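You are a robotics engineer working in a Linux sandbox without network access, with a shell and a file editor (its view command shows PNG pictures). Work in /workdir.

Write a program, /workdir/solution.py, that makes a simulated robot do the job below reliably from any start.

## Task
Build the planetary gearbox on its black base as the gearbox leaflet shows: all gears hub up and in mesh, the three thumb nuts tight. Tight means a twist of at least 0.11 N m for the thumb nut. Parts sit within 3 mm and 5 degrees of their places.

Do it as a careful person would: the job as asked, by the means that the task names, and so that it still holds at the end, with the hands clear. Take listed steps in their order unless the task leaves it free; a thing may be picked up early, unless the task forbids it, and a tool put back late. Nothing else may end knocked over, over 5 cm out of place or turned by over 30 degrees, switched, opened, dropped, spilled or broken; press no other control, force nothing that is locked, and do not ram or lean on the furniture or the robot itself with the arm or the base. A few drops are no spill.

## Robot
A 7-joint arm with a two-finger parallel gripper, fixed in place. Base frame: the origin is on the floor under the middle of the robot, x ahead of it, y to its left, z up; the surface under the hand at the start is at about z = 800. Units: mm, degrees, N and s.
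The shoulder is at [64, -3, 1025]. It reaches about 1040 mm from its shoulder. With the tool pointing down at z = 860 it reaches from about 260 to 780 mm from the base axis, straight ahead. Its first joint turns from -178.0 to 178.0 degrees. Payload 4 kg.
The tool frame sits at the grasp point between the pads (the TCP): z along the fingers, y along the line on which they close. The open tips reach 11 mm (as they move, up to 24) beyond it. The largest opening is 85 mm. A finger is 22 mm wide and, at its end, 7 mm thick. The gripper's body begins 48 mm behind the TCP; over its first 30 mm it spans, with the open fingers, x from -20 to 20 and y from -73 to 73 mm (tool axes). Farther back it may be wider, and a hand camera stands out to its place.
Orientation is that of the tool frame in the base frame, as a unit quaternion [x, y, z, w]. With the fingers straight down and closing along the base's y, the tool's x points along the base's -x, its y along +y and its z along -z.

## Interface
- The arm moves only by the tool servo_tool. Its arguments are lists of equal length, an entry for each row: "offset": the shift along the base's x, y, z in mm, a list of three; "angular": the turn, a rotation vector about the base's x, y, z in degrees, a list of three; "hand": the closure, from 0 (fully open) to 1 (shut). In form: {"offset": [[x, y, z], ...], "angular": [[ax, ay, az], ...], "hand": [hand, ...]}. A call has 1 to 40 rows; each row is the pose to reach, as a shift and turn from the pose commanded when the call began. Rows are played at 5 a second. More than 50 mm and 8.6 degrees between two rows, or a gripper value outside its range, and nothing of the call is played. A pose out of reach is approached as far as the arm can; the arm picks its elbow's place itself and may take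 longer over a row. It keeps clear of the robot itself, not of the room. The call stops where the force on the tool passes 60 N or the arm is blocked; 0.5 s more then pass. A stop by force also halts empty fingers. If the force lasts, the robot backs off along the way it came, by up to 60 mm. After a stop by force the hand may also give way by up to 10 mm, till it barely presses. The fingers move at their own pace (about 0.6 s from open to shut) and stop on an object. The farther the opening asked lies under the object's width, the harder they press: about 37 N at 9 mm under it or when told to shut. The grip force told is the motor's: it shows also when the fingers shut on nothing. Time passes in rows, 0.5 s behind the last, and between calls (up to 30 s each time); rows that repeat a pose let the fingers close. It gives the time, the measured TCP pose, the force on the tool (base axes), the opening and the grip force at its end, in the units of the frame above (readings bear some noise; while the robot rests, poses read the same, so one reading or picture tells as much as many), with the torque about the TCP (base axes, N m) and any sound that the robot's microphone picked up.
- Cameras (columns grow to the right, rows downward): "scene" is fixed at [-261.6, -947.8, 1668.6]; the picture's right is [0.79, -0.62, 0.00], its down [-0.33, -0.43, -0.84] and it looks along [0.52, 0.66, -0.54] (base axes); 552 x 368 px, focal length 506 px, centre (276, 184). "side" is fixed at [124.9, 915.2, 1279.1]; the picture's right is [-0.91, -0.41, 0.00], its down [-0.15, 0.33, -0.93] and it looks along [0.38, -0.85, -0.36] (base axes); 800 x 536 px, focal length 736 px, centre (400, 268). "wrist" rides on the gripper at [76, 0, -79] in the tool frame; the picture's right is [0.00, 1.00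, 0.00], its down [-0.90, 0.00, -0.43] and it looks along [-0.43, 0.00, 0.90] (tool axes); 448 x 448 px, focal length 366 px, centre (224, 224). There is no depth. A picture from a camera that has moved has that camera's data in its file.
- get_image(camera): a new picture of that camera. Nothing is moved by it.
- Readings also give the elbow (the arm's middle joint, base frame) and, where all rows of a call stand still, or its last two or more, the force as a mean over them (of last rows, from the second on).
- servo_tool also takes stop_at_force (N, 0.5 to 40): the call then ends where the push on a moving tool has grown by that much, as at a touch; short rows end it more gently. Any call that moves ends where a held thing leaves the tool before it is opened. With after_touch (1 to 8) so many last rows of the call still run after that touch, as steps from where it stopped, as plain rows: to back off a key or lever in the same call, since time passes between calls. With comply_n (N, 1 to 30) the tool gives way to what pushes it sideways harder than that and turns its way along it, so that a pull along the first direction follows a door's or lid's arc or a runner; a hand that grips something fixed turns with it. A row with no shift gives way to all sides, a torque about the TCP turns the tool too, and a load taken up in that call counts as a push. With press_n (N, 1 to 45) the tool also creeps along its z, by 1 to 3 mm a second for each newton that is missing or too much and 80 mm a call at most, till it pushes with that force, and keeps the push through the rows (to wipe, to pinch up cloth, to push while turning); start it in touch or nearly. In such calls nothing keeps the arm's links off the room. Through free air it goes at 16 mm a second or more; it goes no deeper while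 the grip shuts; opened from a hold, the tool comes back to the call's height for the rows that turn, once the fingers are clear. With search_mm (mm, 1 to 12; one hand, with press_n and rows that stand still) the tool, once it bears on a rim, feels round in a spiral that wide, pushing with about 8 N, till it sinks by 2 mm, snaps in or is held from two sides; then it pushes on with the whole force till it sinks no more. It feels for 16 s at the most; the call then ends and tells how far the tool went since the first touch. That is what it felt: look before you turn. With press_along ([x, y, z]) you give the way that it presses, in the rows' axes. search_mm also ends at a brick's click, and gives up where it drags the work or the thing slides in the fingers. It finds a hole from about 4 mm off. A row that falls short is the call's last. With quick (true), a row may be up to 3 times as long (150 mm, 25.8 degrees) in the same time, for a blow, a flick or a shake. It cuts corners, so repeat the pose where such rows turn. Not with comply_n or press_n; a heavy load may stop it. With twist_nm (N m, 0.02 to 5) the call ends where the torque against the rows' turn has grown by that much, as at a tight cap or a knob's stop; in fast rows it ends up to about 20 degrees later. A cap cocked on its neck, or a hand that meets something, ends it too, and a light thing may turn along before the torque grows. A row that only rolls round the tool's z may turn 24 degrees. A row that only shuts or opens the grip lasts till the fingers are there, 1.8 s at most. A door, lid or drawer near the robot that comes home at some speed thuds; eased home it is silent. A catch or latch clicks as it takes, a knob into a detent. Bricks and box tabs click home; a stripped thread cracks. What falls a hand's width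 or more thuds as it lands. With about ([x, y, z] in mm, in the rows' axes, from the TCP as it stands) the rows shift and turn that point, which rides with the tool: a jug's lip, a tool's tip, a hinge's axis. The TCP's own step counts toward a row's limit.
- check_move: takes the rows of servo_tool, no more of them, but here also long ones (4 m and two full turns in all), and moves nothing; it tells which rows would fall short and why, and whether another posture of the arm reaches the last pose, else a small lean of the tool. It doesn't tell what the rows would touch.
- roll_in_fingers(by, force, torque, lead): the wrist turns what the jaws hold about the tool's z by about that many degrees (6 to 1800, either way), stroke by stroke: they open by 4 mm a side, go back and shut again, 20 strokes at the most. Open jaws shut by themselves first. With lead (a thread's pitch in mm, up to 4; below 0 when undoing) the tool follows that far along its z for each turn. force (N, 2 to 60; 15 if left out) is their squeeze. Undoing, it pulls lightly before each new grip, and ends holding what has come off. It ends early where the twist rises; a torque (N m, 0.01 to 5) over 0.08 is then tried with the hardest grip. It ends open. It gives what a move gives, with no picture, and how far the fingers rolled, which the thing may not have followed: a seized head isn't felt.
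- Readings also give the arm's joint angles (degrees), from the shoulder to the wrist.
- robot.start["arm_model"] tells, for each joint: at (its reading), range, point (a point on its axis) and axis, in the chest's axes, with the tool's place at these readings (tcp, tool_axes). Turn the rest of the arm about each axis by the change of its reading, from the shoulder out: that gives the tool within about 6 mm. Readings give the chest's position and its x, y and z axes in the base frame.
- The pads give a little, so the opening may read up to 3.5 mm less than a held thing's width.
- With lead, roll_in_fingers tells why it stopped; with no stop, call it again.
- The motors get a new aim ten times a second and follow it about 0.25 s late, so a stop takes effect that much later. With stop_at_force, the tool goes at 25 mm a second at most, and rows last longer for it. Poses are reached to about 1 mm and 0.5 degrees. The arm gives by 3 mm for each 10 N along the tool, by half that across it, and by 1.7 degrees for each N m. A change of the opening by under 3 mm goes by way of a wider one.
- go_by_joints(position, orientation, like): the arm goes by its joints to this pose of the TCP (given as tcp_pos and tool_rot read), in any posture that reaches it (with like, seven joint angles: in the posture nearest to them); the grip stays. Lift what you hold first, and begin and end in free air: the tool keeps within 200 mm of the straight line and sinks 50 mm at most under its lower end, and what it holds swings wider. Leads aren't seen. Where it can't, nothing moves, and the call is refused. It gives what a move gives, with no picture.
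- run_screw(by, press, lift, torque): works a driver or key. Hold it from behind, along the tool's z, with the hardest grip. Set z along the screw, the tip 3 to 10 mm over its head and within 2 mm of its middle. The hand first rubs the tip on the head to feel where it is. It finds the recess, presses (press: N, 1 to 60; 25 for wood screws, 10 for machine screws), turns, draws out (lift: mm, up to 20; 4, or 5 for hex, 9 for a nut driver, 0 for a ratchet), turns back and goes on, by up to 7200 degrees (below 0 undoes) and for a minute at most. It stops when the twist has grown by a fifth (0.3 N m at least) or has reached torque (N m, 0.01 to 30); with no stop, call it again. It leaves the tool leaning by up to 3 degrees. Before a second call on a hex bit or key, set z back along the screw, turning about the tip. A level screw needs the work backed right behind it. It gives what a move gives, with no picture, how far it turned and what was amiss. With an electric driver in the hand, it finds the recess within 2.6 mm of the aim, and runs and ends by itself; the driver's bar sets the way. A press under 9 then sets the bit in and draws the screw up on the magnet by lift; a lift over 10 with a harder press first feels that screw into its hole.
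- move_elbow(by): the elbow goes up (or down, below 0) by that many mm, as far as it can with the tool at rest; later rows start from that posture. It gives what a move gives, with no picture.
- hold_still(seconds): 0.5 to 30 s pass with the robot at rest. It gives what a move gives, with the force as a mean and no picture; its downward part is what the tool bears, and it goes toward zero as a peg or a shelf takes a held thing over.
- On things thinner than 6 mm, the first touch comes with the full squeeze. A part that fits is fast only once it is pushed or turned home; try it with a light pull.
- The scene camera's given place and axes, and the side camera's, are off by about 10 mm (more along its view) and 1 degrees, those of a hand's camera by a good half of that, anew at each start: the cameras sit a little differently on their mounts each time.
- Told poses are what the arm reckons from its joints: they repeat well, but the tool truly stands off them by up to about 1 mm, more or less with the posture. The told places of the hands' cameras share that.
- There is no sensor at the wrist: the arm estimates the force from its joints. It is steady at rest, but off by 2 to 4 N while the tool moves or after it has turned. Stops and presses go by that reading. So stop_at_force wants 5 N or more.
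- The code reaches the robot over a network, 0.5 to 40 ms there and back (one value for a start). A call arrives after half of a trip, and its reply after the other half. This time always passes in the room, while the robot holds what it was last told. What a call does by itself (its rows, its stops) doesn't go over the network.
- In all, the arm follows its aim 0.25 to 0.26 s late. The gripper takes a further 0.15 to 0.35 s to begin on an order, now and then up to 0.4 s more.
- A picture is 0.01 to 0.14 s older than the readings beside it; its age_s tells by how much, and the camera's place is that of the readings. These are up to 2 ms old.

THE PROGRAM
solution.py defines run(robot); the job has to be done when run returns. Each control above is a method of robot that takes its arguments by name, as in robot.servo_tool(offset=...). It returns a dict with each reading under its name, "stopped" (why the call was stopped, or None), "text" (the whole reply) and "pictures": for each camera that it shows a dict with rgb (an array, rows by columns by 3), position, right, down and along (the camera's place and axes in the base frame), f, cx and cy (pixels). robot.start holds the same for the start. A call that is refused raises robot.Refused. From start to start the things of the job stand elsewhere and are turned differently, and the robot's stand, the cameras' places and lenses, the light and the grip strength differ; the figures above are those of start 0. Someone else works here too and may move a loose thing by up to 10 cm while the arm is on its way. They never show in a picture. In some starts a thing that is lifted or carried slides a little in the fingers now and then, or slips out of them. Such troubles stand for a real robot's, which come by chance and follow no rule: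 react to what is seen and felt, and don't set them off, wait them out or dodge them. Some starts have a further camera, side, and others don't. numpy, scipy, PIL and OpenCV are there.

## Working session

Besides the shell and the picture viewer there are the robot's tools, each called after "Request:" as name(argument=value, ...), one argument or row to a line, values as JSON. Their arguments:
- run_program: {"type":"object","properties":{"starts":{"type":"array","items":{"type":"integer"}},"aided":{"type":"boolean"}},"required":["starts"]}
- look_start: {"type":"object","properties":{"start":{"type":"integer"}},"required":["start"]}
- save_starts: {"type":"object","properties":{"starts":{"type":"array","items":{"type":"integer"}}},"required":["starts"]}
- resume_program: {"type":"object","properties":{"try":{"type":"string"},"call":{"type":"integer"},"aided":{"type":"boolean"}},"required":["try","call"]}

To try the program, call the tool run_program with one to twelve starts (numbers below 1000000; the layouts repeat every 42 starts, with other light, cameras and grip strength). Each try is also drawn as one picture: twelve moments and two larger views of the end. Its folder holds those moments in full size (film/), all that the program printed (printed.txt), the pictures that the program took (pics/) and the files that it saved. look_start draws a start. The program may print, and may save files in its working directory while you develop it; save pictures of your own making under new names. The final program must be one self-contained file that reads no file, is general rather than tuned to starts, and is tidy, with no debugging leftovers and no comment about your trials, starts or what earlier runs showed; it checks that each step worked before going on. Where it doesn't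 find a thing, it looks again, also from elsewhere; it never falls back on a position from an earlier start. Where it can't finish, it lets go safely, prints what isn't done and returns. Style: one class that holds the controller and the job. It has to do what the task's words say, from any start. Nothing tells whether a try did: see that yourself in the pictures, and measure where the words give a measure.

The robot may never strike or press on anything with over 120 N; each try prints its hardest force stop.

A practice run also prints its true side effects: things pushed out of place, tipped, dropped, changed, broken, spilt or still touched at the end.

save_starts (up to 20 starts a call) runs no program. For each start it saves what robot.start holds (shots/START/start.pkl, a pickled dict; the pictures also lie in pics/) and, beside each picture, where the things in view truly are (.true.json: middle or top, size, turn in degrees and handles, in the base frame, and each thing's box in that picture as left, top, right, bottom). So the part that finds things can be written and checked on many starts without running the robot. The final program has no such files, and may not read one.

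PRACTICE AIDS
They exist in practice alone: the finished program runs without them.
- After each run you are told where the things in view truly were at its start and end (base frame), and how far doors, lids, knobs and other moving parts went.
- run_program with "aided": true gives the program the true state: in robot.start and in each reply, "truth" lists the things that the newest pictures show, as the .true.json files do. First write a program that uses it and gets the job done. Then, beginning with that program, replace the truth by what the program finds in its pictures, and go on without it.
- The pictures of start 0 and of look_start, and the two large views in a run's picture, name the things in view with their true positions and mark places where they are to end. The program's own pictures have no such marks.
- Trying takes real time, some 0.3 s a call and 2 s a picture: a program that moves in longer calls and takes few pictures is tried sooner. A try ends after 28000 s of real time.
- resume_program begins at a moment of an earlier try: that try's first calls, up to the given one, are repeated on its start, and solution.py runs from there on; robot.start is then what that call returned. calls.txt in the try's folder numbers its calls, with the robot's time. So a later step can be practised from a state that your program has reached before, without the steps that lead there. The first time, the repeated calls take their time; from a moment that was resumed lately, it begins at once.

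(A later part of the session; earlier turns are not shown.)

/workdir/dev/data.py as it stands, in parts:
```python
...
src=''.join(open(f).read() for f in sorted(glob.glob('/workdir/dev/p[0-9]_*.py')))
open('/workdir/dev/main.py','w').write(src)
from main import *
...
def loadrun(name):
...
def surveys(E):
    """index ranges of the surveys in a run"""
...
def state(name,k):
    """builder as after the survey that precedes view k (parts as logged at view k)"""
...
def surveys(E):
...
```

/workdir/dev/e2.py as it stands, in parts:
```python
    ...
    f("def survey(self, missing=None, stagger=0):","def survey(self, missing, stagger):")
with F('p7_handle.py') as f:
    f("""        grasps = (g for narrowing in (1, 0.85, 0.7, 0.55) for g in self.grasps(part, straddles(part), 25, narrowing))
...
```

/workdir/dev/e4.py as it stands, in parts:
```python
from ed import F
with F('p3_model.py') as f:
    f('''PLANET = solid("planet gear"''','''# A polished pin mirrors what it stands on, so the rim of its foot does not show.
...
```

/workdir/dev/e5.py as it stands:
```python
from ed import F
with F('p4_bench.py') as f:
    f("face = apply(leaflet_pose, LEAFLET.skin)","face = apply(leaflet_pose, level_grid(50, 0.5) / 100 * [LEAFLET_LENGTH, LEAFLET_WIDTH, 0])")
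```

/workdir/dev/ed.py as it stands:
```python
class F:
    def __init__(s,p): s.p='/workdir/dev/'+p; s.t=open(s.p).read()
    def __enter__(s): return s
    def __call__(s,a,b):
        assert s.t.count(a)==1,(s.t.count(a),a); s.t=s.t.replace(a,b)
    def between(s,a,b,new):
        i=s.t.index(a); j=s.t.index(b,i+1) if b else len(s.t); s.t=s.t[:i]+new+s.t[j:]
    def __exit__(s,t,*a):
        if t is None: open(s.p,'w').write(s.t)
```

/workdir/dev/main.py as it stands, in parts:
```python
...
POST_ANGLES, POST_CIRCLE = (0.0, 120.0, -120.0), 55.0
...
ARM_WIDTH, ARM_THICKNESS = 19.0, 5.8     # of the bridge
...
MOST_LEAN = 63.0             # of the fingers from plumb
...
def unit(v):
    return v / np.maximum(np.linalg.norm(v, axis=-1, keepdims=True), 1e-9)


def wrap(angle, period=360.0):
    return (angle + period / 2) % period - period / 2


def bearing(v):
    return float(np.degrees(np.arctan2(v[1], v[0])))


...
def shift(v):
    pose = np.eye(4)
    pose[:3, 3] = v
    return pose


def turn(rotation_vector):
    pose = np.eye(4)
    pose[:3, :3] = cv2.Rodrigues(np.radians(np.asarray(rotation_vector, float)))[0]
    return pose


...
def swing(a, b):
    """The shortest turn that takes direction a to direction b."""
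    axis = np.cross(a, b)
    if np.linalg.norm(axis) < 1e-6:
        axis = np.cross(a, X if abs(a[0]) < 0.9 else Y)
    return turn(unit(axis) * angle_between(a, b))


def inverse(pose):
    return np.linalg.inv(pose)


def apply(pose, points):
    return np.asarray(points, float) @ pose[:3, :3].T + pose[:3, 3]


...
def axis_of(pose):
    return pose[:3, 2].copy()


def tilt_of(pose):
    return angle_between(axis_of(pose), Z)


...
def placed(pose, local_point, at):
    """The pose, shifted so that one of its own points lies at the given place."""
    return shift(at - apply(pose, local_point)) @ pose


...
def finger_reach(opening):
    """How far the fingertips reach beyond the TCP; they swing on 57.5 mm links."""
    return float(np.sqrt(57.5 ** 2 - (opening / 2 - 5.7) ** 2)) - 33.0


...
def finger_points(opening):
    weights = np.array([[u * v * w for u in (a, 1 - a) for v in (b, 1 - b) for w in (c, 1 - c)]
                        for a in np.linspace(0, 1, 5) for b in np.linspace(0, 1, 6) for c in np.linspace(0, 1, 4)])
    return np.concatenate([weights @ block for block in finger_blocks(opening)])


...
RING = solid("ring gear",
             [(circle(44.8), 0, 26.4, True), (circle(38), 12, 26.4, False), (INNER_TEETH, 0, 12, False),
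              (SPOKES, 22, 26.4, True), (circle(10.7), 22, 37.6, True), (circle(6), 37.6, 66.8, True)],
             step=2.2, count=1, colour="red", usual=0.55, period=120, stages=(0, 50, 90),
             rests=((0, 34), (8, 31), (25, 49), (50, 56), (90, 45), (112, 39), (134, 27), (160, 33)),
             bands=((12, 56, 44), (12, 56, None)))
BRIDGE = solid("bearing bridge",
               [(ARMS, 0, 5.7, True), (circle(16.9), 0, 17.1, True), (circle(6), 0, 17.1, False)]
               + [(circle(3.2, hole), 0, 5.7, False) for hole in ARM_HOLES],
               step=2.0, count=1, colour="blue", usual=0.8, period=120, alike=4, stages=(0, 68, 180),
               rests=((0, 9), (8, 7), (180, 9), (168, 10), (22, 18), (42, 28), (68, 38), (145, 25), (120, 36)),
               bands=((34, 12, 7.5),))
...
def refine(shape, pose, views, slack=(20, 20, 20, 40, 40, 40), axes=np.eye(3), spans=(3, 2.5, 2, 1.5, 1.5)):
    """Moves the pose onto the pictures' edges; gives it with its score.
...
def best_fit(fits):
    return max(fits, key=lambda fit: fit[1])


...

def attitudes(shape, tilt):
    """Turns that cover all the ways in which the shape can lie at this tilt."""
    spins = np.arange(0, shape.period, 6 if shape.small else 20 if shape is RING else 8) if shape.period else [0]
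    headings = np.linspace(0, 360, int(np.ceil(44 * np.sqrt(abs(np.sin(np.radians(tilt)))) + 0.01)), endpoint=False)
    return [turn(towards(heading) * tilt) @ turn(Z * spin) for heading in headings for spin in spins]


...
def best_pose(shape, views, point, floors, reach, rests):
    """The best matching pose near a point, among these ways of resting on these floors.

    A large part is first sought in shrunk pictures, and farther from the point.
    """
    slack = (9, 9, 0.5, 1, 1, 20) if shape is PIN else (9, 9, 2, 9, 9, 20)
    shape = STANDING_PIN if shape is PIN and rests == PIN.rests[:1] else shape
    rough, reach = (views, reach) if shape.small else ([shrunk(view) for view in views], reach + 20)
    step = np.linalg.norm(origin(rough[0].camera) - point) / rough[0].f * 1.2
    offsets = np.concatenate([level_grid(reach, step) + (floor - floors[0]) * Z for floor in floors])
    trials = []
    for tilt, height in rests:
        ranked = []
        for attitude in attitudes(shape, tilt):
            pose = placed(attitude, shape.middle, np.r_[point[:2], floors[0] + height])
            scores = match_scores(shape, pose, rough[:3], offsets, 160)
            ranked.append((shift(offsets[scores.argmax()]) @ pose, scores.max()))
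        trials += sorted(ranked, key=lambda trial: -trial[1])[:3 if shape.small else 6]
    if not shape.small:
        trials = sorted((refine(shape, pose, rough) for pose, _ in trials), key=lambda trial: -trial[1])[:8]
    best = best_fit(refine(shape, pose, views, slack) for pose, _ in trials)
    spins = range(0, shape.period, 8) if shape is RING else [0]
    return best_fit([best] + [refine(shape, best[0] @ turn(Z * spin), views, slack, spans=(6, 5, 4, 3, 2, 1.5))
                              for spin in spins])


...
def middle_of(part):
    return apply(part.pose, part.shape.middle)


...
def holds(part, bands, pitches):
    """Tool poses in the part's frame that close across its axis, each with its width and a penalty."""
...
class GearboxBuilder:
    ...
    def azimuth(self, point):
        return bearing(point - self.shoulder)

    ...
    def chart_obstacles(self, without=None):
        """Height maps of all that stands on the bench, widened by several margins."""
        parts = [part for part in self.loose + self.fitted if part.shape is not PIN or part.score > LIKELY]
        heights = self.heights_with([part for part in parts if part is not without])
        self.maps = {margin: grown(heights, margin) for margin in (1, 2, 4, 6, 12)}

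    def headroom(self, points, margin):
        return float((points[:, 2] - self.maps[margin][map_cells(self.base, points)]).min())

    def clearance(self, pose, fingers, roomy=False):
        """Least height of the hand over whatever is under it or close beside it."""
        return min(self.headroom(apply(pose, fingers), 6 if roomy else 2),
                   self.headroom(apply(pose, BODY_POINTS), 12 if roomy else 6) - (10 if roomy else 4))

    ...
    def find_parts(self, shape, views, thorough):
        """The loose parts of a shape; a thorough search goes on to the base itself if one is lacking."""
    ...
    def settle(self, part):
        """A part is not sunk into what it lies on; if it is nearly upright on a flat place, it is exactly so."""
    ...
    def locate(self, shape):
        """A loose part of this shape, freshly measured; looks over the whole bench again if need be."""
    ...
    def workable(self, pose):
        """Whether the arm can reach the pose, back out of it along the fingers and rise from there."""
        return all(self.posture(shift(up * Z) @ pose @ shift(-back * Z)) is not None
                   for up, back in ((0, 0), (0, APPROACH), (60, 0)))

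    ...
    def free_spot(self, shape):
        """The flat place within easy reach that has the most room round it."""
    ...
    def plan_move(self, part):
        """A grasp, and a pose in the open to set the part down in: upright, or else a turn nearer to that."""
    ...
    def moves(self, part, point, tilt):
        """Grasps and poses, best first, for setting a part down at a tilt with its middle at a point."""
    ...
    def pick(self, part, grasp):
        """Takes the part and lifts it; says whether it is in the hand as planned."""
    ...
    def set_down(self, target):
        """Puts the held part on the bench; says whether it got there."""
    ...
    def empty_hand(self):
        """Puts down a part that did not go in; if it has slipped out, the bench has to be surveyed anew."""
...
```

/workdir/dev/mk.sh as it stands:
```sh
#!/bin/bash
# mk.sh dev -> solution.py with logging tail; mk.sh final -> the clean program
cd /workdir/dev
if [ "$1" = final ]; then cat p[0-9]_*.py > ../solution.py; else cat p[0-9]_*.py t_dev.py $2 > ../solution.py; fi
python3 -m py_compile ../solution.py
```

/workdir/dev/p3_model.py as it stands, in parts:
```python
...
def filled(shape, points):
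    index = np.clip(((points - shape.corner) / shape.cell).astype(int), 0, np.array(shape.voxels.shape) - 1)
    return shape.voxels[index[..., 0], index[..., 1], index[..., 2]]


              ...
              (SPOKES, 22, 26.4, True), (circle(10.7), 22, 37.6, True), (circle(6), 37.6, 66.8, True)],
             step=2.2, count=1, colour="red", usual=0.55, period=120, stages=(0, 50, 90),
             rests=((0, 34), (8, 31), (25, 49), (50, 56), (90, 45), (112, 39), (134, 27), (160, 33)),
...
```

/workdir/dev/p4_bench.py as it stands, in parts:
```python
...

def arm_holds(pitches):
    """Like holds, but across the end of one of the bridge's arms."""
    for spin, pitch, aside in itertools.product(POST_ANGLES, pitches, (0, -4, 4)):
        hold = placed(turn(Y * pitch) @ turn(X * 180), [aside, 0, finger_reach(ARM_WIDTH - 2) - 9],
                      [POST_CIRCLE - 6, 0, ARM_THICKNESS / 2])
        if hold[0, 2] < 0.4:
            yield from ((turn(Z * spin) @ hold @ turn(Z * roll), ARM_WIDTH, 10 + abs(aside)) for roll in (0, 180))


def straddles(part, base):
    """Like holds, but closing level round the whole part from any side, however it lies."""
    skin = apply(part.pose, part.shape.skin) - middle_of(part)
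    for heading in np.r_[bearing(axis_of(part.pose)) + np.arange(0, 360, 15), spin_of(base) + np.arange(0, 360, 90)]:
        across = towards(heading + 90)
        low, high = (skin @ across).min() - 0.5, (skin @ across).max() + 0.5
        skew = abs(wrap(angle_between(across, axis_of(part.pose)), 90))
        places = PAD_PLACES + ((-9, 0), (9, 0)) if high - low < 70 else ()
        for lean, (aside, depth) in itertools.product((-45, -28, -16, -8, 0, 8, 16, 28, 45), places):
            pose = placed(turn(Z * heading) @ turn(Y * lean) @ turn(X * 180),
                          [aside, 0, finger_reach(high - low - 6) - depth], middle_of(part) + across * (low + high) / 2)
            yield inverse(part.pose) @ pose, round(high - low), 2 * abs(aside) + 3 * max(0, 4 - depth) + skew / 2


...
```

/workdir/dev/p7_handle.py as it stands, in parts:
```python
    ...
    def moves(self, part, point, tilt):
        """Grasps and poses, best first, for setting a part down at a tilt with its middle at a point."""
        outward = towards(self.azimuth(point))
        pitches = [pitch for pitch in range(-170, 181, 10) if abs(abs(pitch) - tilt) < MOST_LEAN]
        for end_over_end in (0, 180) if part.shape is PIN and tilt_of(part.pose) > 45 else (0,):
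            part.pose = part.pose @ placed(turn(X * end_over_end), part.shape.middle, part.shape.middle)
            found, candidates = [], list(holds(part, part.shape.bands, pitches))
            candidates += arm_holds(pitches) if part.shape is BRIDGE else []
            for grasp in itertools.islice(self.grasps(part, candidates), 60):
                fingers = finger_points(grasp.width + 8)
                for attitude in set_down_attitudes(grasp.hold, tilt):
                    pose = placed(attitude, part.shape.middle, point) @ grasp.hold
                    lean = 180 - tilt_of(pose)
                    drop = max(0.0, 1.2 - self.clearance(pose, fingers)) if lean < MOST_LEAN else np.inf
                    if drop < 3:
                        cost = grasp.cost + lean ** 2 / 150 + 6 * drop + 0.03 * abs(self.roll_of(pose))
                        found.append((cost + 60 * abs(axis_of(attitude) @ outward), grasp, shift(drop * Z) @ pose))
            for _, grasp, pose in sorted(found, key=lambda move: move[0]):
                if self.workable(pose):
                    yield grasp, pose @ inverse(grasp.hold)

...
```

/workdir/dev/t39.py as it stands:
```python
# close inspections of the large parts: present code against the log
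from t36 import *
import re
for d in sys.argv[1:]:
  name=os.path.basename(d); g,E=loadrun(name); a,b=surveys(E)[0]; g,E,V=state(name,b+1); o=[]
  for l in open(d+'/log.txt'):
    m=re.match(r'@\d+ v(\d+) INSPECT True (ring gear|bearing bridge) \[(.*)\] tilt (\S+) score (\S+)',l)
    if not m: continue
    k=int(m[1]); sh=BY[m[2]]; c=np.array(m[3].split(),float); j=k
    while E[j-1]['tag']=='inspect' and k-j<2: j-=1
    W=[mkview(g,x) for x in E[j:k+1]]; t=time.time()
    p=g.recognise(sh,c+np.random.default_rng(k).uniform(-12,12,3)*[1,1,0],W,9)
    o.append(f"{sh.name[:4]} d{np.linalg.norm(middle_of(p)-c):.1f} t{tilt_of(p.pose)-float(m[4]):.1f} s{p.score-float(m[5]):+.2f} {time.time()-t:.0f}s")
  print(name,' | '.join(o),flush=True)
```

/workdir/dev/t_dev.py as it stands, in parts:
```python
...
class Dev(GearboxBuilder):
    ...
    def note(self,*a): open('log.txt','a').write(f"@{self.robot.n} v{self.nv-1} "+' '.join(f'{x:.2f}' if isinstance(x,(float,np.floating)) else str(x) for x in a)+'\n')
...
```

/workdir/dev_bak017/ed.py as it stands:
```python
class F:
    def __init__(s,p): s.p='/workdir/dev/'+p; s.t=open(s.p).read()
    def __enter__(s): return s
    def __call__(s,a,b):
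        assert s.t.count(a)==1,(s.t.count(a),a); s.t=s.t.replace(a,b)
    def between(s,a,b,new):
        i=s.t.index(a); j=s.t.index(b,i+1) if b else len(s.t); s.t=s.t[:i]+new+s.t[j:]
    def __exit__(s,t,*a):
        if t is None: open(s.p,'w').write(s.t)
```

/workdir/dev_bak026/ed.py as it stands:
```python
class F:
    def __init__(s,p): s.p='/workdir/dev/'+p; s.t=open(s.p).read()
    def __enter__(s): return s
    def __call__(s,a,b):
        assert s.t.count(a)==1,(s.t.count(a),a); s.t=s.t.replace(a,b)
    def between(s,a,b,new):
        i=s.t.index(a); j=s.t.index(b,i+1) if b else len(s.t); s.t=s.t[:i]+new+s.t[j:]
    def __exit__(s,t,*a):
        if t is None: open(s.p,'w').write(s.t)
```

```bash
cd /workdir/dev; export OMP_NUM_THREADS=1 OPENBLAS_NUM_THREADS=1; cat > e6.py <<'EOF'
from ed import F
with F('p3_model.py') as f:
    f('''def attitudes(shape, tilt):''','''def lookalikes(shape):
    """Moves of a part in its own frame that leave most of its edges where they are."""
    if shape is BRIDGE:
        return [np.eye(4), shift(ARM_THICKNESS * Z) @ turn(X * 180)]
    return [turn(Z * spin) for spin in (range(0, shape.period, 8) if shape is RING else [0])]


def attitudes(shape, tilt):''')
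with F('p4_bench.py') as f:
    f('''    spins = range(0, shape.period, 8) if shape is RING else [0]
    return best_fit([best] + [refine(shape, best[0] @ turn(Z * spin), views, slack, spans=(6, 5, 4, 3, 2, 1.5))
                              for spin in spins])
''','''    return best_fit([best] + [refine(shape, best[0] @ move, views, slack, spans=(6, 5, 4, 3, 2, 1.5))
                              for move in lookalikes(shape)])
''')
with F('data.py') as f:
    f("open('/workdir/dev/main.py','w').write(src)","open(f'/tmp/main{os.getpid()}.py','w').write(src); os.replace(f'/tmp/main{os.getpid()}.py','/workdir/dev/main.py')")
EOF
python3 e6.py; cat > t40.py <<'EOF'
# plans for oddly lying large parts
from t36 import *
for a in sys.argv[1:]:
    name,idx,sh=a.split(','); sh=globals()[sh]; g,E=loadrun(name); b=surveys(E)[int(idx)][1]
    g,E,V=state(name,b); rest=[p for p in g.loose if p.shape.small]; g.loose=[]
    for s in (RING,BRIDGE): g.loose+=g.find_parts(s,V,True)
    part=[p for p in g.loose if p.shape is sh][0]; g.loose+=rest; g.settle(part); g.chart_obstacles(without=part)
    t=time.time(); gr,tg=g.plan_move(part)
    print(a,middle_of(part).round(),round(tilt_of(part.pose)),round(part.score,2),f'{time.time()-t:.0f}s',gr and ('width',gr.width,'pitch',round(180-tilt_of(gr.hold)),'lean',round(180-tilt_of(part.pose@gr.hold)),'closing',round((part.pose@gr.hold)[2,1],2),'knob',apply(inverse(gr.hold),56*Z),'to tilt',round(tilt_of(tg)),'lean',round(180-tilt_of(tg@gr.hold))),flush=True)
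EOF
(python3 t39.py ../runs/022_start1{05,06,08,09,10,11,12,13,15,16} > /tmp/o3 2>&1 & python3 t40.py 026_start107,4,RING 026_start217,4,RING 026_start256,4,RING 026_start38,5,RING 026_start14,3,RING 026_start35,3,RING 026_start259,3,RING 026_start243,3,BRIDGE 026_start204,5,BRIDGE > /tmp/o4 2>&1; wait); cat /tmp/o3 /tmp/o4
```

```text
022_start105 ring d0.0 t0.0 s-0.01 1s | bear d0.0 t-0.0 s+0.00 2s
022_start106 ring d0.0 t0.0 s-0.00 1s | bear d0.0 t0.0 s+0.00 2s
022_start108 ring d0.0 t-0.0 s-0.67 1s | bear d0.0 t-0.0 s+0.00 2s
022_start109 ring d0.0 t0.0 s+0.00 1s | bear d0.0 t0.0 s-0.00 2s | bear d0.0 t0.0 s-0.64 2s
022_start110 ring d0.0 t-0.0 s-0.00 1s | bear d0.0 t0.0 s-0.01 2s
022_start111 ring d0.1 t-0.1 s-0.01 1s | bear d0.0 t0.0 s+0.00 3s
022_start112 ring d0.0 t-0.0 s+0.00 1s | bear d0.0 t0.0 s+0.01 2s
022_start113 ring d0.0 t0.0 s+0.00 1s | bear d0.0 t-0.0 s+0.01 2s
022_start115 ring d0.0 t-0.0 s-0.00 1s | bear d0.0 t0.0 s+0.00 2s
022_start116 ring d0.0 t0.0 s+0.00 1s | bear d0.0 t-0.0 s-0.00 2s
026_start107,4,RING [695. 422. 827.] 134 1.06 1s None
026_start217,4,RING [635. -70. 827.] 133 1.0 2s None
026_start256,4,RING [ 650. -129.  832.] 126 0.98 2s ('width', 12, 'pitch', 70, 'lean', 56, 'closing', np.float64(0.0), 'knob', array([-3. ,  0. , 20.5]), 'to tilt', 50, 'lean', 20)
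026_start38,5,RING [451.   8. 835.] 121 0.95 1s None
026_start14,3,RING [524. 175. 881.] 46 1.21 4s ('width', 12, 'pitch', 0, 'lean', 46, 'closing', np.float64(0.0), 'knob', array([-0. ,  0. , 12.5]), 'to tilt', 0, 'lean', 0)
026_start35,3,RING [584.  84. 897.] 55 1.2 3s ('width', 12, 'pitch', 0, 'lean', 55, 'closing', np.float64(0.0), 'knob', array([-0. , -0. , 12.5]), 'to tilt', 0, 'lean', 0)
026_start259,3,RING [523. -12. 880.] 51 1.03 4s ('width', 12, 'pitch', 0, 'lean', 51, 'closing', np.float64(0.0), 'knob', array([ 0. ,  0. , 12.5]), 'to tilt', 0, 'lean', 0)
026_start243,3,BRIDGE [693. 167. 843.] 30 0.9 2s ('width', 34, 'pitch', 20, 'lean', 11, 'closing', np.float64(0.13), 'knob', array([ 10.05,   0.  , -20.38]), 'to tilt', 0, 'lean', 20)
026_start204,5,BRIDGE [601. 129. 877.] 171 1.0 1s ('width', 19.0, 'pitch', 180, 'lean', 9, 'closing', np.float64(0.15), 'knob', array([-49.  ,   0.  ,  68.53]), 'to tilt', 180, 'lean', 0)
```

```bash
cd /workdir/dev; export OMP_NUM_THREADS=1 OPENBLAS_NUM_THREADS=1; cat > e6.py <<'EOF'
from ed import F
with F('p3_model.py') as f:
    f("bands=((12, 56, 44), (12, 56, None)))","bands=((12, 56, 44), (12, 56, None), (12, 49, None)))")
EOF
python3 e6.py; cat >> t40.py <<'EOF'
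    import collections; C=collections.Counter()
    for hold,w,pen in holds(part,sh.bands,range(-170,181,10)):
        pose=part.pose@hold
        if 180-tilt_of(pose)>MOST_LEAN: continue
        fi=np.r_[finger_points(w+6),finger_points(w-2)]
        C[(round(180-tilt_of(hold)),'fingers' if g.headroom(apply(pose,fi),2)<.6 else 'body' if g.clearance(pose,fi)<.6 else 'reach' if not g.workable(pose) else 'ok')]+=1
    print('   axis bearing - azimuth',wrap(bearing(axis_of(part.pose))-g.azimuth(middle_of(part))),sorted(C.items()))
EOF
python3 t40.py 026_start107,4,RING 026_start217,4,RING 026_start38,5,RING
```

```text
026_start107,4,RING [695. 422. 827.] 134 1.06 1s ('width', 12, 'pitch', 100, 'lean', 37, 'closing', np.float64(0.19), 'knob', array([-3.89, -0.  , 21.71]), 'to tilt', 50, 'lean', 50)
   axis bearing - azimuth -96.13025137370587 [((80, 'fingers'), 110), ((90, 'body'), 4), ((90, 'fingers'), 164), ((100, 'body'), 2), ((100, 'fingers'), 158), ((100, 'ok'), 2), ((110, 'fingers'), 36)]
026_start217,4,RING [635. -70. 827.] 133 1.0 3s None
   axis bearing - azimuth -21.302504984927282 [((80, 'body'), 12), ((80, 'fingers'), 90), ((80, 'reach'), 8), ((90, 'body'), 17), ((90, 'fingers'), 132), ((90, 'reach'), 19), ((100, 'body'), 4), ((100, 'fingers'), 136), ((100, 'reach'), 22), ((110, 'fingers'), 32), ((110, 'reach'), 4)]
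026_start38,5,RING [451.   8. 835.] 121 0.95 2s None
   axis bearing - azimuth 8.38122626876239 [((60, 'fingers'), 24), ((70, 'fingers'), 110), ((80, 'fingers'), 154), ((90, 'fingers'), 168), ((100, 'fingers'), 162), ((110, 'fingers'), 36)]
```

```bash
cd /workdir/dev; export OMP_NUM_THREADS=1 OPENBLAS_NUM_THREADS=1; cat > e6.py <<'EOF'
from ed import F
with F('p4_bench.py') as f:
    f.between("def arm_holds(","def straddles(",'''def edge_holds(shape, pitches):
    """Like holds, but across the ring's wall or the end of one of the bridge's arms."""
    if shape is RING:
        spins, width, point, depth = range(0, 360, 15), 10.5, [0, shape.radius - 5.2, 4], 4
    else:
        spins, width, point, depth = POST_ANGLES, ARM_WIDTH, [POST_CIRCLE - 6, 0, ARM_THICKNESS / 2], 9
    for pitch, aside in itertools.product(pitches, (0, -4, 4)):
        hold = placed(turn(Y * pitch) @ turn(X * 180), [aside, 0, finger_reach(width - 2) - depth], point)
        if not filled(shape, apply(hold, finger_points(width + 11))).any() and (shape is RING or hold[0, 2] < 0.4):
            yield from ((turn(Z * spin) @ hold @ turn(Z * roll), width, 10 + abs(aside))
                        for spin in spins for roll in (0, 180))


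''')
with F('p7_handle.py') as f:
    f("candidates += arm_holds(pitches) if part.shape is BRIDGE else []","candidates += [] if part.shape.small else edge_holds(part.shape, pitches)")
with F('p3_model.py') as f:
    f("stages=(0, 50, 90),","stages=(0, 50, 90, 134),")
EOF
python3 e6.py; python3 t40.py 026_start107,4,RING 026_start217,4,RING 026_start38,5,RING 026_start256,4,RING 026_start14,3,RING 026_start35,3,RING 026_start107,4,BRIDGE 022_start114,2,BRIDGE| grep -v "^   axis"
```

```text
026_start107,4,RING [695. 422. 827.] 134 1.06 1s ('width', 12, 'pitch', 100, 'lean', 37, 'closing', np.float64(0.19), 'knob', array([-3.89, -0.  , 21.71]), 'to tilt', 50, 'lean', 50)
026_start217,4,RING [635. -70. 827.] 133 1.0 7s ('width', 10.5, 'pitch', 130, 'lean', 3, 'closing', np.float64(-0.0), 'knob', array([ 39.83, -39.6 ,  53.91]), 'to tilt', 90, 'lean', 40)
026_start38,5,RING [451.   8. 835.] 121 0.95 7s ('width', 10.5, 'pitch', 120, 'lean', 11, 'closing', np.float64(-0.18), 'knob', array([49.03, 39.6 , 46.48]), 'to tilt', 90, 'lean', 30)
026_start256,4,RING [ 650. -129.  832.] 126 0.98 2s ('width', 12, 'pitch', 70, 'lean', 56, 'closing', np.float64(0.0), 'knob', array([-6.58,  0.  , 19.1 ]), 'to tilt', 50, 'lean', 20)
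026_start14,3,RING [524. 175. 881.] 46 1.21 7s ('width', 12, 'pitch', 0, 'lean', 46, 'closing', np.float64(0.0), 'knob', array([-0. ,  0. , 12.5]), 'to tilt', 0, 'lean', 0)
026_start35,3,RING [584.  84. 897.] 55 1.2 6s ('width', 12, 'pitch', 0, 'lean', 55, 'closing', np.float64(0.0), 'knob', array([-0. , -0. , 12.5]), 'to tilt', 0, 'lean', 0)
026_start107,4,BRIDGE [451. 404. 809.] 180 1.12 0s ('width', 19.0, 'pitch', 120, 'lean', 60, 'closing', np.float64(0.0), 'knob', array([-25.49,  -0.  ,  84.42]), 'to tilt', 68, 'lean', 52)
022_start114,2,BRIDGE [552. -87. 817.] 179 1.06 0s ('width', 19.0, 'pitch', 120, 'lean', 60, 'closing', np.float64(-0.01), 'knob', array([-25.49,  -0.  ,  84.42]), 'to tilt', 68, 'lean', 52)
```

```bash
cd /workdir/dev; export OMP_NUM_THREADS=1 OPENBLAS_NUM_THREADS=1; cat > e6.py <<'EOF'
from ed import F
with F('p4_bench.py') as f:
    f("range(0, 360, 15), 10.5, [0, shape.radius - 5.2, 4], 4","range(0, 360, 15), 12, [0, shape.radius - 6, 4], 4")
    f('''    """A part's pose in the tool frame once the pads have closed on it."""
    axis = axis_of(grip)
    if abs(axis[1]) > 0.35:
        return grip
    return placed(swing(axis, unit(axis * [1, 0, 1])) @ grip, 12 * Z, apply(grip, 12 * Z) * [1, 0, 1])''',
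'''    """A part's pose in the tool frame once the pads have closed on it."""
    axis, point = axis_of(grip), apply(grip, 12 * Z)
    if abs(axis[1]) > 0.35 or abs(point[1]) > 20:
        return grip
    return placed(swing(axis, unit(axis * [1, 0, 1])) @ grip, 12 * Z, point * [1, 0, 1])''')
with F('t_stress.py') as f:
    f.between("    part=self.locate(BRIDGE)","        self.setbacks=0",'''    part=self.locate(RING); self.chart_obstacles(without=part); spot=self.free_spot(RING)
    grasp,target=next(self.moves(part,spot+41*Z,108),(None,None))
    self.note('HARNESS flip',grasp is not None)
    if grasp and r.random()<.6:
        for k in (1,.8,.6,.4):
            t=placed(turn(Z*k*wrap(self.azimuth(spot)-bearing(axis_of(target))))@target,RING.middle,apply(target,RING.middle))
            if self.workable(t@grasp.hold): target=t; break
    if grasp and self.pick(part,grasp): self.set_down(target)
    self.empty_hand()
    for shape,drop in ((RING,1),(RING,1),(RING,0),(BRIDGE,1),(BRIDGE,0)):
''')
    f("(r.uniform(45,110) if r.random()<.7 else r.uniform(110,220))","r.uniform(50,95)")
    f("if self.nsurv>8","if self.nsurv>6")
EOF
python3 e6.py; python3 t40.py 026_start217,4,RING 026_start38,5,RING | grep -v "^   axis"; ./mk.sh final; python3 lint.py | grep -v "unused local"; ./mk.sh dev t_stress.py
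```

```text
026_start217,4,RING [635. -70. 827.] 133 1.0 7s ('width', 12, 'pitch', 120, 'lean', 13, 'closing', np.float64(-0.0), 'knob', array([ 49.03, -38.8 ,  46.5 ]), 'to tilt', 90, 'lean', 30)
026_start38,5,RING [451.   8. 835.] 121 0.95 7s ('width', 12, 'pitch', 120, 'lean', 11, 'closing', np.float64(-0.18), 'knob', array([49.03, 38.8 , 46.5 ]), 'to tilt', 90, 'lean', 30)
unused globals {'run', '_'}
undefined attrs set() unused {'run', '__init__'}
long []
```

Request:
run_program(
  starts=[23,38,243,256,259,248,204,217],
)

```text
start 23: the program ran to its end; ended at 1308 s after 582 calls; force stops 0; side effects: none; picture: runs/027_start23/film.png
truly, at the start (base frame, mm): planet pin middle [394.0, 458.0, 815.0], turned -81.0 degrees; planet gear middle [450.0, 392.0, 810.0], turned 81.0 degrees; planet pin middle [564.0, 377.0, 823.0], turned -63.0 degrees; planet gear middle [479.0, 644.0, 810.0], turned -108.0 degrees; planet pin middle [433.0, 251.0, 815.0], turned -6.0 degrees; planet gear middle [405.0, 515.0, 810.0], turned -44.0 degrees; sun gear middle [661.0, 204.0, 810.0], turned 174.0 degrees; ring gear middle [536.0, -207.0, 839.0], turned 95.0 degrees; bearing bridge middle [713.0, 66.0, 812.0], turned -145.0 degrees; thumb nut middle [428.0, 287.0, 807.0], turned 112.0 degrees; thumb nut middle [441.0, 211.0, 807.0], turned -82.0 degrees; thumb nut middle [548.0, -79.0, 815.0], turned -33.0 degrees
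truly, at the end (base frame, mm): planet pin middle [394.0, 458.0, 815.0], turned -81.0 degrees; planet gear middle [449.0, 392.0, 810.0], turned 81.0 degrees; planet pin middle [565.0, 375.0, 812.0], turned -12.0 degrees; planet gear middle [479.0, 644.0, 810.0], turned -108.0 degrees; planet pin middle [433.0, 251.0, 815.0], turned -6.0 degrees; planet gear middle [405.0, 515.0, 810.0], turned -44.0 degrees; sun gear middle [661.0, 204.0, 810.0], turned 174.0 degrees; ring gear middle [570.0, 435.0, 833.0], turned -176.0 degrees; bearing bridge middle [713.0, 66.0, 812.0], turned -145.0 degrees; thumb nut middle [428.0, 287.0, 807.0], turned 112.0 degrees; thumb nut middle [441.0, 211.0, 807.0], turned -82.0 degrees; thumb nut middle [548.0, -79.0, 815.0], turned -33.0 degrees; gearbox base middle [570.0, 255.0, 860.0], turned -90.0 degrees
truly, parts that move: vise release button slides from 0 (shut) to 6 (open) mm: -0 at the start, -0 to -0 on the way, -0 at the end; vise handle turns from 0 (shut) to 360 (open) degrees: 0 at the start, 0 to 0 on the way, 0 at the end
failed harness: too many surveys
The gearbox is built and its three thumb nuts are tight.
fitted 0 real 3323 cpu 865 MB 398

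start 38: the program ran to its end; ended at 988 s after 483 calls; force stops 0; side effects: none; picture: runs/027_start38/film.png
truly, at the start (base frame, mm): planet pin middle [357.0, 50.0, 815.0], turned -69.0 degrees; planet gear middle [464.0, 311.0, 818.0], turned -111.0 degrees; planet pin middle [430.0, 84.0, 815.0], turned 93.0 degrees; planet gear middle [396.0, 279.0, 810.0], turned -4.0 degrees; planet pin middle [396.0, 149.0, 815.0], turned -56.0 degrees; planet gear middle [593.0, 327.0, 810.0], turned 146.0 degrees; sun gear middle [558.0, 394.0, 814.0], turned 10.0 degrees; ring gear middle [636.0, -182.0, 834.0], turned 169.0 degrees; bearing bridge middle [399.0, -256.0, 817.0], turned -159.0 degrees; thumb nut middle [653.0, -22.0, 807.0], turned -86.0 degrees; thumb nut middle [545.0, -308.0, 815.0], turned -70.0 degrees; thumb nut middle [497.0, -262.0, 815.0], turned 9.0 degrees; gearbox base middle [520.0, 55.0, 860.0], turned -90.0 degrees; gear board middle [490.0, 275.0, 809.0], turned -90.0 degrees; ring board middle [480.0, -185.0, 804.0], turned -90.0 degrees
truly, at the end (base frame, mm): planet pin middle [357.0, 50.0, 815.0], turned -69.0 degrees; planet gear middle [464.0, 311.0, 818.0], turned -111.0 degrees; planet pin middle [430.0, 84.0, 815.0], turned 93.0 degrees; planet gear middle [396.0, 279.0, 810.0], turned -4.0 degrees; planet pin middle [396.0, 149.0, 815.0], turned -56.0 degrees; planet gear middle [593.0, 327.0, 810.0], turned 146.0 degrees; sun gear middle [558.0, 394.0, 814.0], turned 10.0 degrees; ring gear middle [507.0, -167.0, 835.0], turned -14.0 degrees; bearing bridge middle [399.0, -256.0, 817.0], turned -159.0 degrees; thumb nut middle [653.0, -22.0, 807.0], turned -86.0 degrees; thumb nut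 middle [545.0, -308.0, 815.0], turned -70.0 degrees; thumb nut middle [497.0, -262.0, 815.0], turned 9.0 degrees; gear board middle [490.0, 275.0, 809.0], turned -90.0 degrees; gearbox base middle [520.0, 55.0, 860.0], turned -90.0 degrees
truly, parts that move: vise handle turns from 0 (shut) to 360 (open) degrees: 0 at the start, 0 to 0 on the way, 0 at the end; vise release button slides from 0 (shut) to 6 (open) mm: -0 at the start, -0 to -0 on the way, -0 at the end
failed harness: too many surveys
The gearbox is built and its three thumb nuts are tight.
fitted 0 real 2962 cpu 718 MB 394

start 243: the program ran to its end; ended at 986 s after 422 calls; force stops 0; side effects: none; picture: runs/027_start243/film.png
truly, at the start (base frame, mm): planet pin middle [490.0, 171.0, 815.0], turned 78.0 degrees; planet gear middle [689.0, 470.0, 810.0], turned 129.0 degrees; planet pin middle [676.0, 138.0, 815.0], turned -21.0 degrees; planet gear middle [525.0, 292.0, 810.0], turned 171.0 degrees; planet pin middle [716.0, 328.0, 815.0], turned -128.0 degrees; planet gear middle [530.0, 212.0, 810.0], turned -47.0 degrees; sun gear middle [752.0, 162.0, 810.0], turned -84.0 degrees; ring gear middle [625.0, -80.0, 842.0], turned -101.0 degrees; bearing bridge middle [575.0, -315.0, 817.0], turned 51.0 degrees; thumb nut middle [666.0, -161.0, 815.0], turned -173.0 degrees; thumb nut middle [736.0, -228.0, 807.0], turned -45.0 degrees; thumb nut middle [857.0, -119.0, 807.0], turned -111.0 degrees
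truly, at the end (base frame, mm): planet pin middle [490.0, 171.0, 815.0], turned 78.0 degrees; planet gear middle [689.0, 470.0, 810.0], turned 129.0 degrees; planet pin middle [676.0, 138.0, 815.0], turned -21.0 degrees; planet gear middle [525.0, 292.0, 810.0], turned 171.0 degrees; planet pin middle [716.0, 328.0, 815.0], turned -128.0 degrees; planet gear middle [530.0, 212.0, 810.0], turned -47.0 degrees; sun gear middle [752.0, 162.0, 810.0], turned -84.0 degrees; ring gear middle [694.0, 103.0, 920.0], turned -93.0 degrees; bearing bridge middle [575.0, -315.0, 817.0], turned 51.0 degrees; thumb nut middle [667.0, -161.0, 815.0], turned -173.0 degrees; thumb nut middle [736.0, -228.0, 807.0], turned -45.0 degrees; thumb nut middle [857.0, -119.0, 807.0], turned -111.0 degrees; gearbox base middle [670.0, 55.0, 860.0], turned -90.0 degrees
truly, parts that move: vise handle turns from 0 (shut) to 360 (open) degrees: 0 at the start, 0 to 0 on the way, 0 at the end
failed no ring gear was found
The gearbox is built and its three thumb nuts are tight.
fitted 0 real 2809 cpu 689 MB 396

start 256: the program ran to its end; ended at 1206 s after 565 calls; force stops 0; side effects: bearing bridge was dropped, not set down; ring gear was dropped, not set down; picture: runs/027_start256/film.png
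truly, at the start (base frame, mm): planet pin middle [771.0, -20.0, 815.0], turned -50.0 degrees; planet gear middle [700.0, 123.0, 810.0], turned 142.0 degrees; planet pin middle [754.0, -72.0, 815.0], turned 160.0 degrees; planet gear middle [460.0, -52.0, 810.0], turned 170.0 degrees; planet pin middle [649.0, 329.0, 815.0], turned -39.0 degrees; planet gear middle [627.0, 111.0, 815.0], turned -15.0 degrees; sun gear middle [511.0, 14.0, 810.0], turned 16.0 degrees; ring gear middle [593.0, -177.0, 842.0], turned -81.0 degrees; bearing bridge middle [559.0, -371.0, 817.0], turned 14.0 degrees; thumb nut middle [780.0, -285.0, 807.0], turned -125.0 degrees; thumb nut middle [765.0, -139.0, 807.0], turned -7.0 degrees; thumb nut middle [710.0, -116.0, 807.0], turned -22.0 degrees; ring board middle [552.0, -235.0, 804.0], turned -90.0 degrees
truly, at the end (base frame, mm): planet pin middle [771.0, -20.0, 815.0], turned -50.0 degrees; planet gear middle [720.0, 130.0, 810.0], turned 115.0 degrees; planet pin middle [754.0, -72.0, 815.0], turned 160.0 degrees; planet gear middle [460.0, -52.0, 810.0], turned 170.0 degrees; planet pin middle [649.0, 329.0, 815.0], turned -39.0 degrees; planet gear middle [635.0, 105.0, 810.0], turned -21.0 degrees; sun gear middle [511.0, 14.0, 810.0], turned 16.0 degrees; ring gear middle [559.0, -214.0, 842.0], turned 55.0 degrees; bearing bridge middle [522.0, 466.0, 809.0], turned 25.0 degrees; thumb nut middle [780.0, -285.0, 807.0], turned -125.0 degrees; thumb nut middle [779.0, -140.0, 807.0], turned -19.0 degrees; thumb nut middle [704.0, -126.0, 807.0], turned -21.0 degrees; gear board middle [561.0, 224.0, 809.0], turned -88.0 degrees
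truly, parts that move: vise release button slides from 0 (shut) to 6 (open) mm: -0 at the start, -0 to -0 on the way, -0 at the end; vise handle turns from 0 (shut) to 360 (open) degrees: 0 at the start, 0 to 0 on the way, 0 at the end
The gearbox is built and its three thumb nuts are tight.
fitted 0 real 2847 cpu 546 MB 401

start 259: the program ran to its end; ended at 1415 s after 594 calls; force stops 0; side effects: none; picture: runs/027_start259/film.png
truly, at the start (base frame, mm): planet pin middle [651.0, 272.0, 815.0], turned 47.0 degrees; planet gear middle [419.0, 143.0, 810.0], turned -43.0 degrees; planet pin middle [475.0, 129.0, 815.0], turned -141.0 degrees; planet gear middle [646.0, 330.0, 810.0], turned -8.0 degrees; planet pin middle [488.0, 332.0, 823.0], turned 35.0 degrees; planet gear middle [408.0, 254.0, 810.0], turned 173.0 degrees; sun gear middle [607.0, 271.0, 810.0], turned -59.0 degrees; ring gear middle [424.0, 47.0, 834.0], turned -114.0 degrees; bearing bridge middle [578.0, -340.0, 817.0], turned 161.0 degrees; thumb nut middle [513.0, -60.0, 811.0], turned -161.0 degrees; thumb nut middle [657.0, 185.0, 807.0], turned -145.0 degrees; thumb nut middle [689.0, -10.0, 807.0], turned 166.0 degrees; gear board middle [515.0, 312.0, 809.0], turned -94.0 degrees
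truly, at the end (base frame, mm): planet pin middle [651.0, 272.0, 815.0], turned 47.0 degrees; planet gear middle [419.0, 143.0, 810.0], turned -43.0 degrees; planet pin middle [475.0, 129.0, 815.0], turned -141.0 degrees; planet gear middle [646.0, 330.0, 810.0], turned -8.0 degrees; planet pin middle [488.0, 332.0, 823.0], turned 35.0 degrees; planet gear middle [408.0, 254.0, 810.0], turned 173.0 degrees; sun gear middle [607.0, 271.0, 810.0], turned -59.0 degrees; ring gear middle [529.0, -164.0, 842.0], turned 27.0 degrees; bearing bridge middle [581.0, -338.0, 817.0], turned 167.0 degrees; thumb nut middle [513.0, -60.0, 811.0], turned -161.0 degrees; thumb nut middle [657.0, 185.0, 807.0], turned -145.0 degrees; thumb nut middle [689.0, -10.0, 807.0], turned 166.0 degrees; ring board middle [540.0, -210.0, 804.0], turned -71.0 degrees; gearbox base middle [569.0, 56.0, 860.0], turned -89.0 degrees
truly, parts that move: bench scale tare button slides from 0 (shut) to 2 (open) mm: -0 at the start, -0 to -0 on the way, -0 at the end
failed harness: too many surveys
The gearbox is built and its three thumb nuts are tight.
fitted 0 real 3307 cpu 724 MB 391

start 248: the program ran to its end; ended at 1002 s after 488 calls; force stops 0; side effects: none; picture: runs/027_start248/film.png
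truly, at the start (base frame, mm): planet pin middle [357.0, 50.0, 815.0], turned -69.0 degrees; planet gear middle [464.0, 311.0, 818.0], turned -111.0 degrees; planet pin middle [430.0, 84.0, 815.0], turned 93.0 degrees; planet gear middle [396.0, 279.0, 810.0], turned -4.0 degrees; planet pin middle [396.0, 149.0, 815.0], turned -56.0 degrees; planet gear middle [593.0, 327.0, 810.0], turned 146.0 degrees; sun gear middle [558.0, 394.0, 814.0], turned 10.0 degrees; ring gear middle [636.0, -182.0, 834.0], turned 169.0 degrees; bearing bridge middle [399.0, -256.0, 817.0], turned -159.0 degrees; thumb nut middle [653.0, -22.0, 807.0], turned -86.0 degrees; thumb nut middle [545.0, -308.0, 815.0], turned -70.0 degrees; thumb nut middle [497.0, -262.0, 815.0], turned 9.0 degrees; gear board middle [490.0, 275.0, 809.0], turned -90.0 degrees
truly, at the end (base frame, mm): planet pin middle [357.0, 50.0, 815.0], turned -69.0 degrees; planet gear middle [464.0, 311.0, 818.0], turned -111.0 degrees; planet pin middle [430.0, 84.0, 815.0], turned 93.0 degrees; planet gear middle [396.0, 279.0, 810.0], turned -4.0 degrees; planet pin middle [396.0, 149.0, 815.0], turned -56.0 degrees; planet gear middle [599.0, 343.0, 810.0], turned 155.0 degrees; sun gear middle [558.0, 394.0, 814.0], turned 10.0 degrees; ring gear middle [498.0, -141.0, 842.0], turned 79.0 degrees; bearing bridge middle [440.0, 514.0, 809.0], turned -59.0 degrees; thumb nut middle [653.0, -22.0, 807.0], turned -86.0 degrees; thumb nut middle [545.0, -308.0, 815.0], turned -70.0 degrees; thumb nut middle [497.0, -262.0, 815.0], turned 9.0 degrees; gear board middle [489.0, 275.0, 809.0], turned -90.0 degrees
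truly, parts that move: vise release button slides from 0 (shut) to 6 (open) mm: -0 at the start, -0 to -0 on the way, -0 at the end; vise handle turns from 0 (shut) to 360 (open) degrees: 0 at the start, 0 to 0 on the way, 0 at the end
The gearbox is built and its three thumb nuts are tight.
fitted 0 real 2673 cpu 559 MB 392

start 204: the program ran to its end; ended at 974 s after 456 calls; force stops 0; side effects: none; picture: runs/027_start204/film.png
truly, at the start (base frame, mm): planet pin middle [458.0, 148.0, 815.0], turned -163.0 degrees; planet gear middle [482.0, 190.0, 810.0], turned 89.0 degrees; planet pin middle [735.0, 205.0, 815.0], turned 9.0 degrees; planet gear middle [486.0, 369.0, 810.0], turned 36.0 degrees; planet pin middle [520.0, 169.0, 815.0], turned -177.0 degrees; planet gear middle [720.0, 131.0, 810.0], turned 170.0 degrees; sun gear middle [574.0, 396.0, 818.0], turned 86.0 degrees; ring gear middle [494.0, -115.0, 840.0], turned -11.0 degrees; bearing bridge middle [529.0, -265.0, 817.0], turned -67.0 degrees; thumb nut middle [511.0, 127.0, 807.0], turned 54.0 degrees; thumb nut middle [646.0, -57.0, 815.0], turned 76.0 degrees; thumb nut middle [760.0, -78.0, 807.0], turned -95.0 degrees
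truly, at the end (base frame, mm): planet pin middle [458.0, 148.0, 815.0], turned -163.0 degrees; planet gear middle [482.0, 190.0, 810.0], turned 89.0 degrees; planet pin middle [735.0, 205.0, 815.0], turned 9.0 degrees; planet gear middle [486.0, 369.0, 810.0], turned 36.0 degrees; planet pin middle [520.0, 169.0, 815.0], turned -177.0 degrees; planet gear middle [720.0, 131.0, 810.0], turned 170.0 degrees; sun gear middle [574.0, 396.0, 818.0], turned 86.0 degrees; ring gear middle [583.0, -131.0, 835.0], turned 132.0 degrees; bearing bridge middle [529.0, -265.0, 817.0], turned -67.0 degrees; thumb nut middle [511.0, 127.0, 807.0], turned 54.0 degrees; thumb nut middle [646.0, -57.0, 815.0], turned 76.0 degrees; thumb nut middle [760.0, -78.0, 807.0], turned -95.0 degrees; gear board middle [590.0, 325.0, 809.0], turned -90.0 degrees; gearbox base middle [620.0, 105.0, 860.0], turned -90.0 degrees
truly, parts that move: vise release button slides from 0 (shut) to 6 (open) mm: -0 at the start, -0 to -0 on the way, -0 at the end; vise handle turns from 0 (shut) to 360 (open) degrees: 0 at the start, 0 to 0 on the way, 0 at the end
failed harness: too many surveys
The gearbox is built and its three thumb nuts are tight.
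fitted 0 real 3392 cpu 1012 MB 396

start 217: the program ran to its end; ended at 914 s after 463 calls; force stops 0; side effects: ring gear on the floor; ring gear was dropped, not set down; picture: runs/027_start217/film.png
truly, at the start (base frame, mm): planet pin middle [651.0, 272.0, 815.0], turned 47.0 degrees; planet gear middle [419.0, 143.0, 810.0], turned -43.0 degrees; planet pin middle [475.0, 129.0, 815.0], turned -141.0 degrees; planet gear middle [646.0, 330.0, 810.0], turned -8.0 degrees; planet pin middle [488.0, 332.0, 823.0], turned 35.0 degrees; planet gear middle [408.0, 254.0, 810.0], turned 173.0 degrees; sun gear middle [607.0, 271.0, 810.0], turned -59.0 degrees; ring gear middle [424.0, 47.0, 834.0], turned -114.0 degrees; bearing bridge middle [578.0, -340.0, 817.0], turned 161.0 degrees; thumb nut middle [513.0, -60.0, 811.0], turned -161.0 degrees; thumb nut middle [657.0, 185.0, 807.0], turned -145.0 degrees; thumb nut middle [689.0, -10.0, 807.0], turned 166.0 degrees; gearbox base middle [570.0, 55.0, 860.0], turned -90.0 degrees; ring board middle [540.0, -210.0, 804.0], turned -71.0 degrees
truly, at the end (base frame, mm): planet pin middle [650.0, 238.0, 804.0], turned 70.0 degrees; planet gear middle [419.0, 143.0, 810.0], turned -43.0 degrees; planet pin middle [475.0, 129.0, 815.0], turned -141.0 degrees; planet gear middle [675.0, 329.0, 810.0], turned -40.0 degrees; planet pin middle [488.0, 332.0, 823.0], turned 35.0 degrees; planet gear middle [408.0, 254.0, 810.0], turned 173.0 degrees; sun gear middle [611.0, 274.0, 810.0], turned -60.0 degrees; ring gear middle [296.0, 232.0, 27.0], turned 64.0 degrees; bearing bridge middle [578.0, -340.0, 817.0], turned 161.0 degrees; thumb nut middle [513.0, -60.0, 811.0],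 turned -161.0 degrees; thumb nut middle [657.0, 185.0, 807.0], turned -145.0 degrees; thumb nut middle [689.0, -10.0, 807.0], turned 166.0 degrees; gear board middle [515.0, 312.0, 809.0], turned -94.0 degrees; gearbox base middle [570.0, 55.0, 860.0], turned -90.0 degrees
truly, parts that move: vise release button slides from 0 (shut) to 6 (open) mm: -0 at the start, -0 to -0 on the way, -0 at the end; vise handle turns from 0 (shut) to 360 (open) degrees: 0 at the start, 0 to 0 on the way, 0 at the end
failed no ring gear was found
The gearbox is built and its three thumb nuts are tight.
fitted 0 real 2732 cpu 604 MB 402
```

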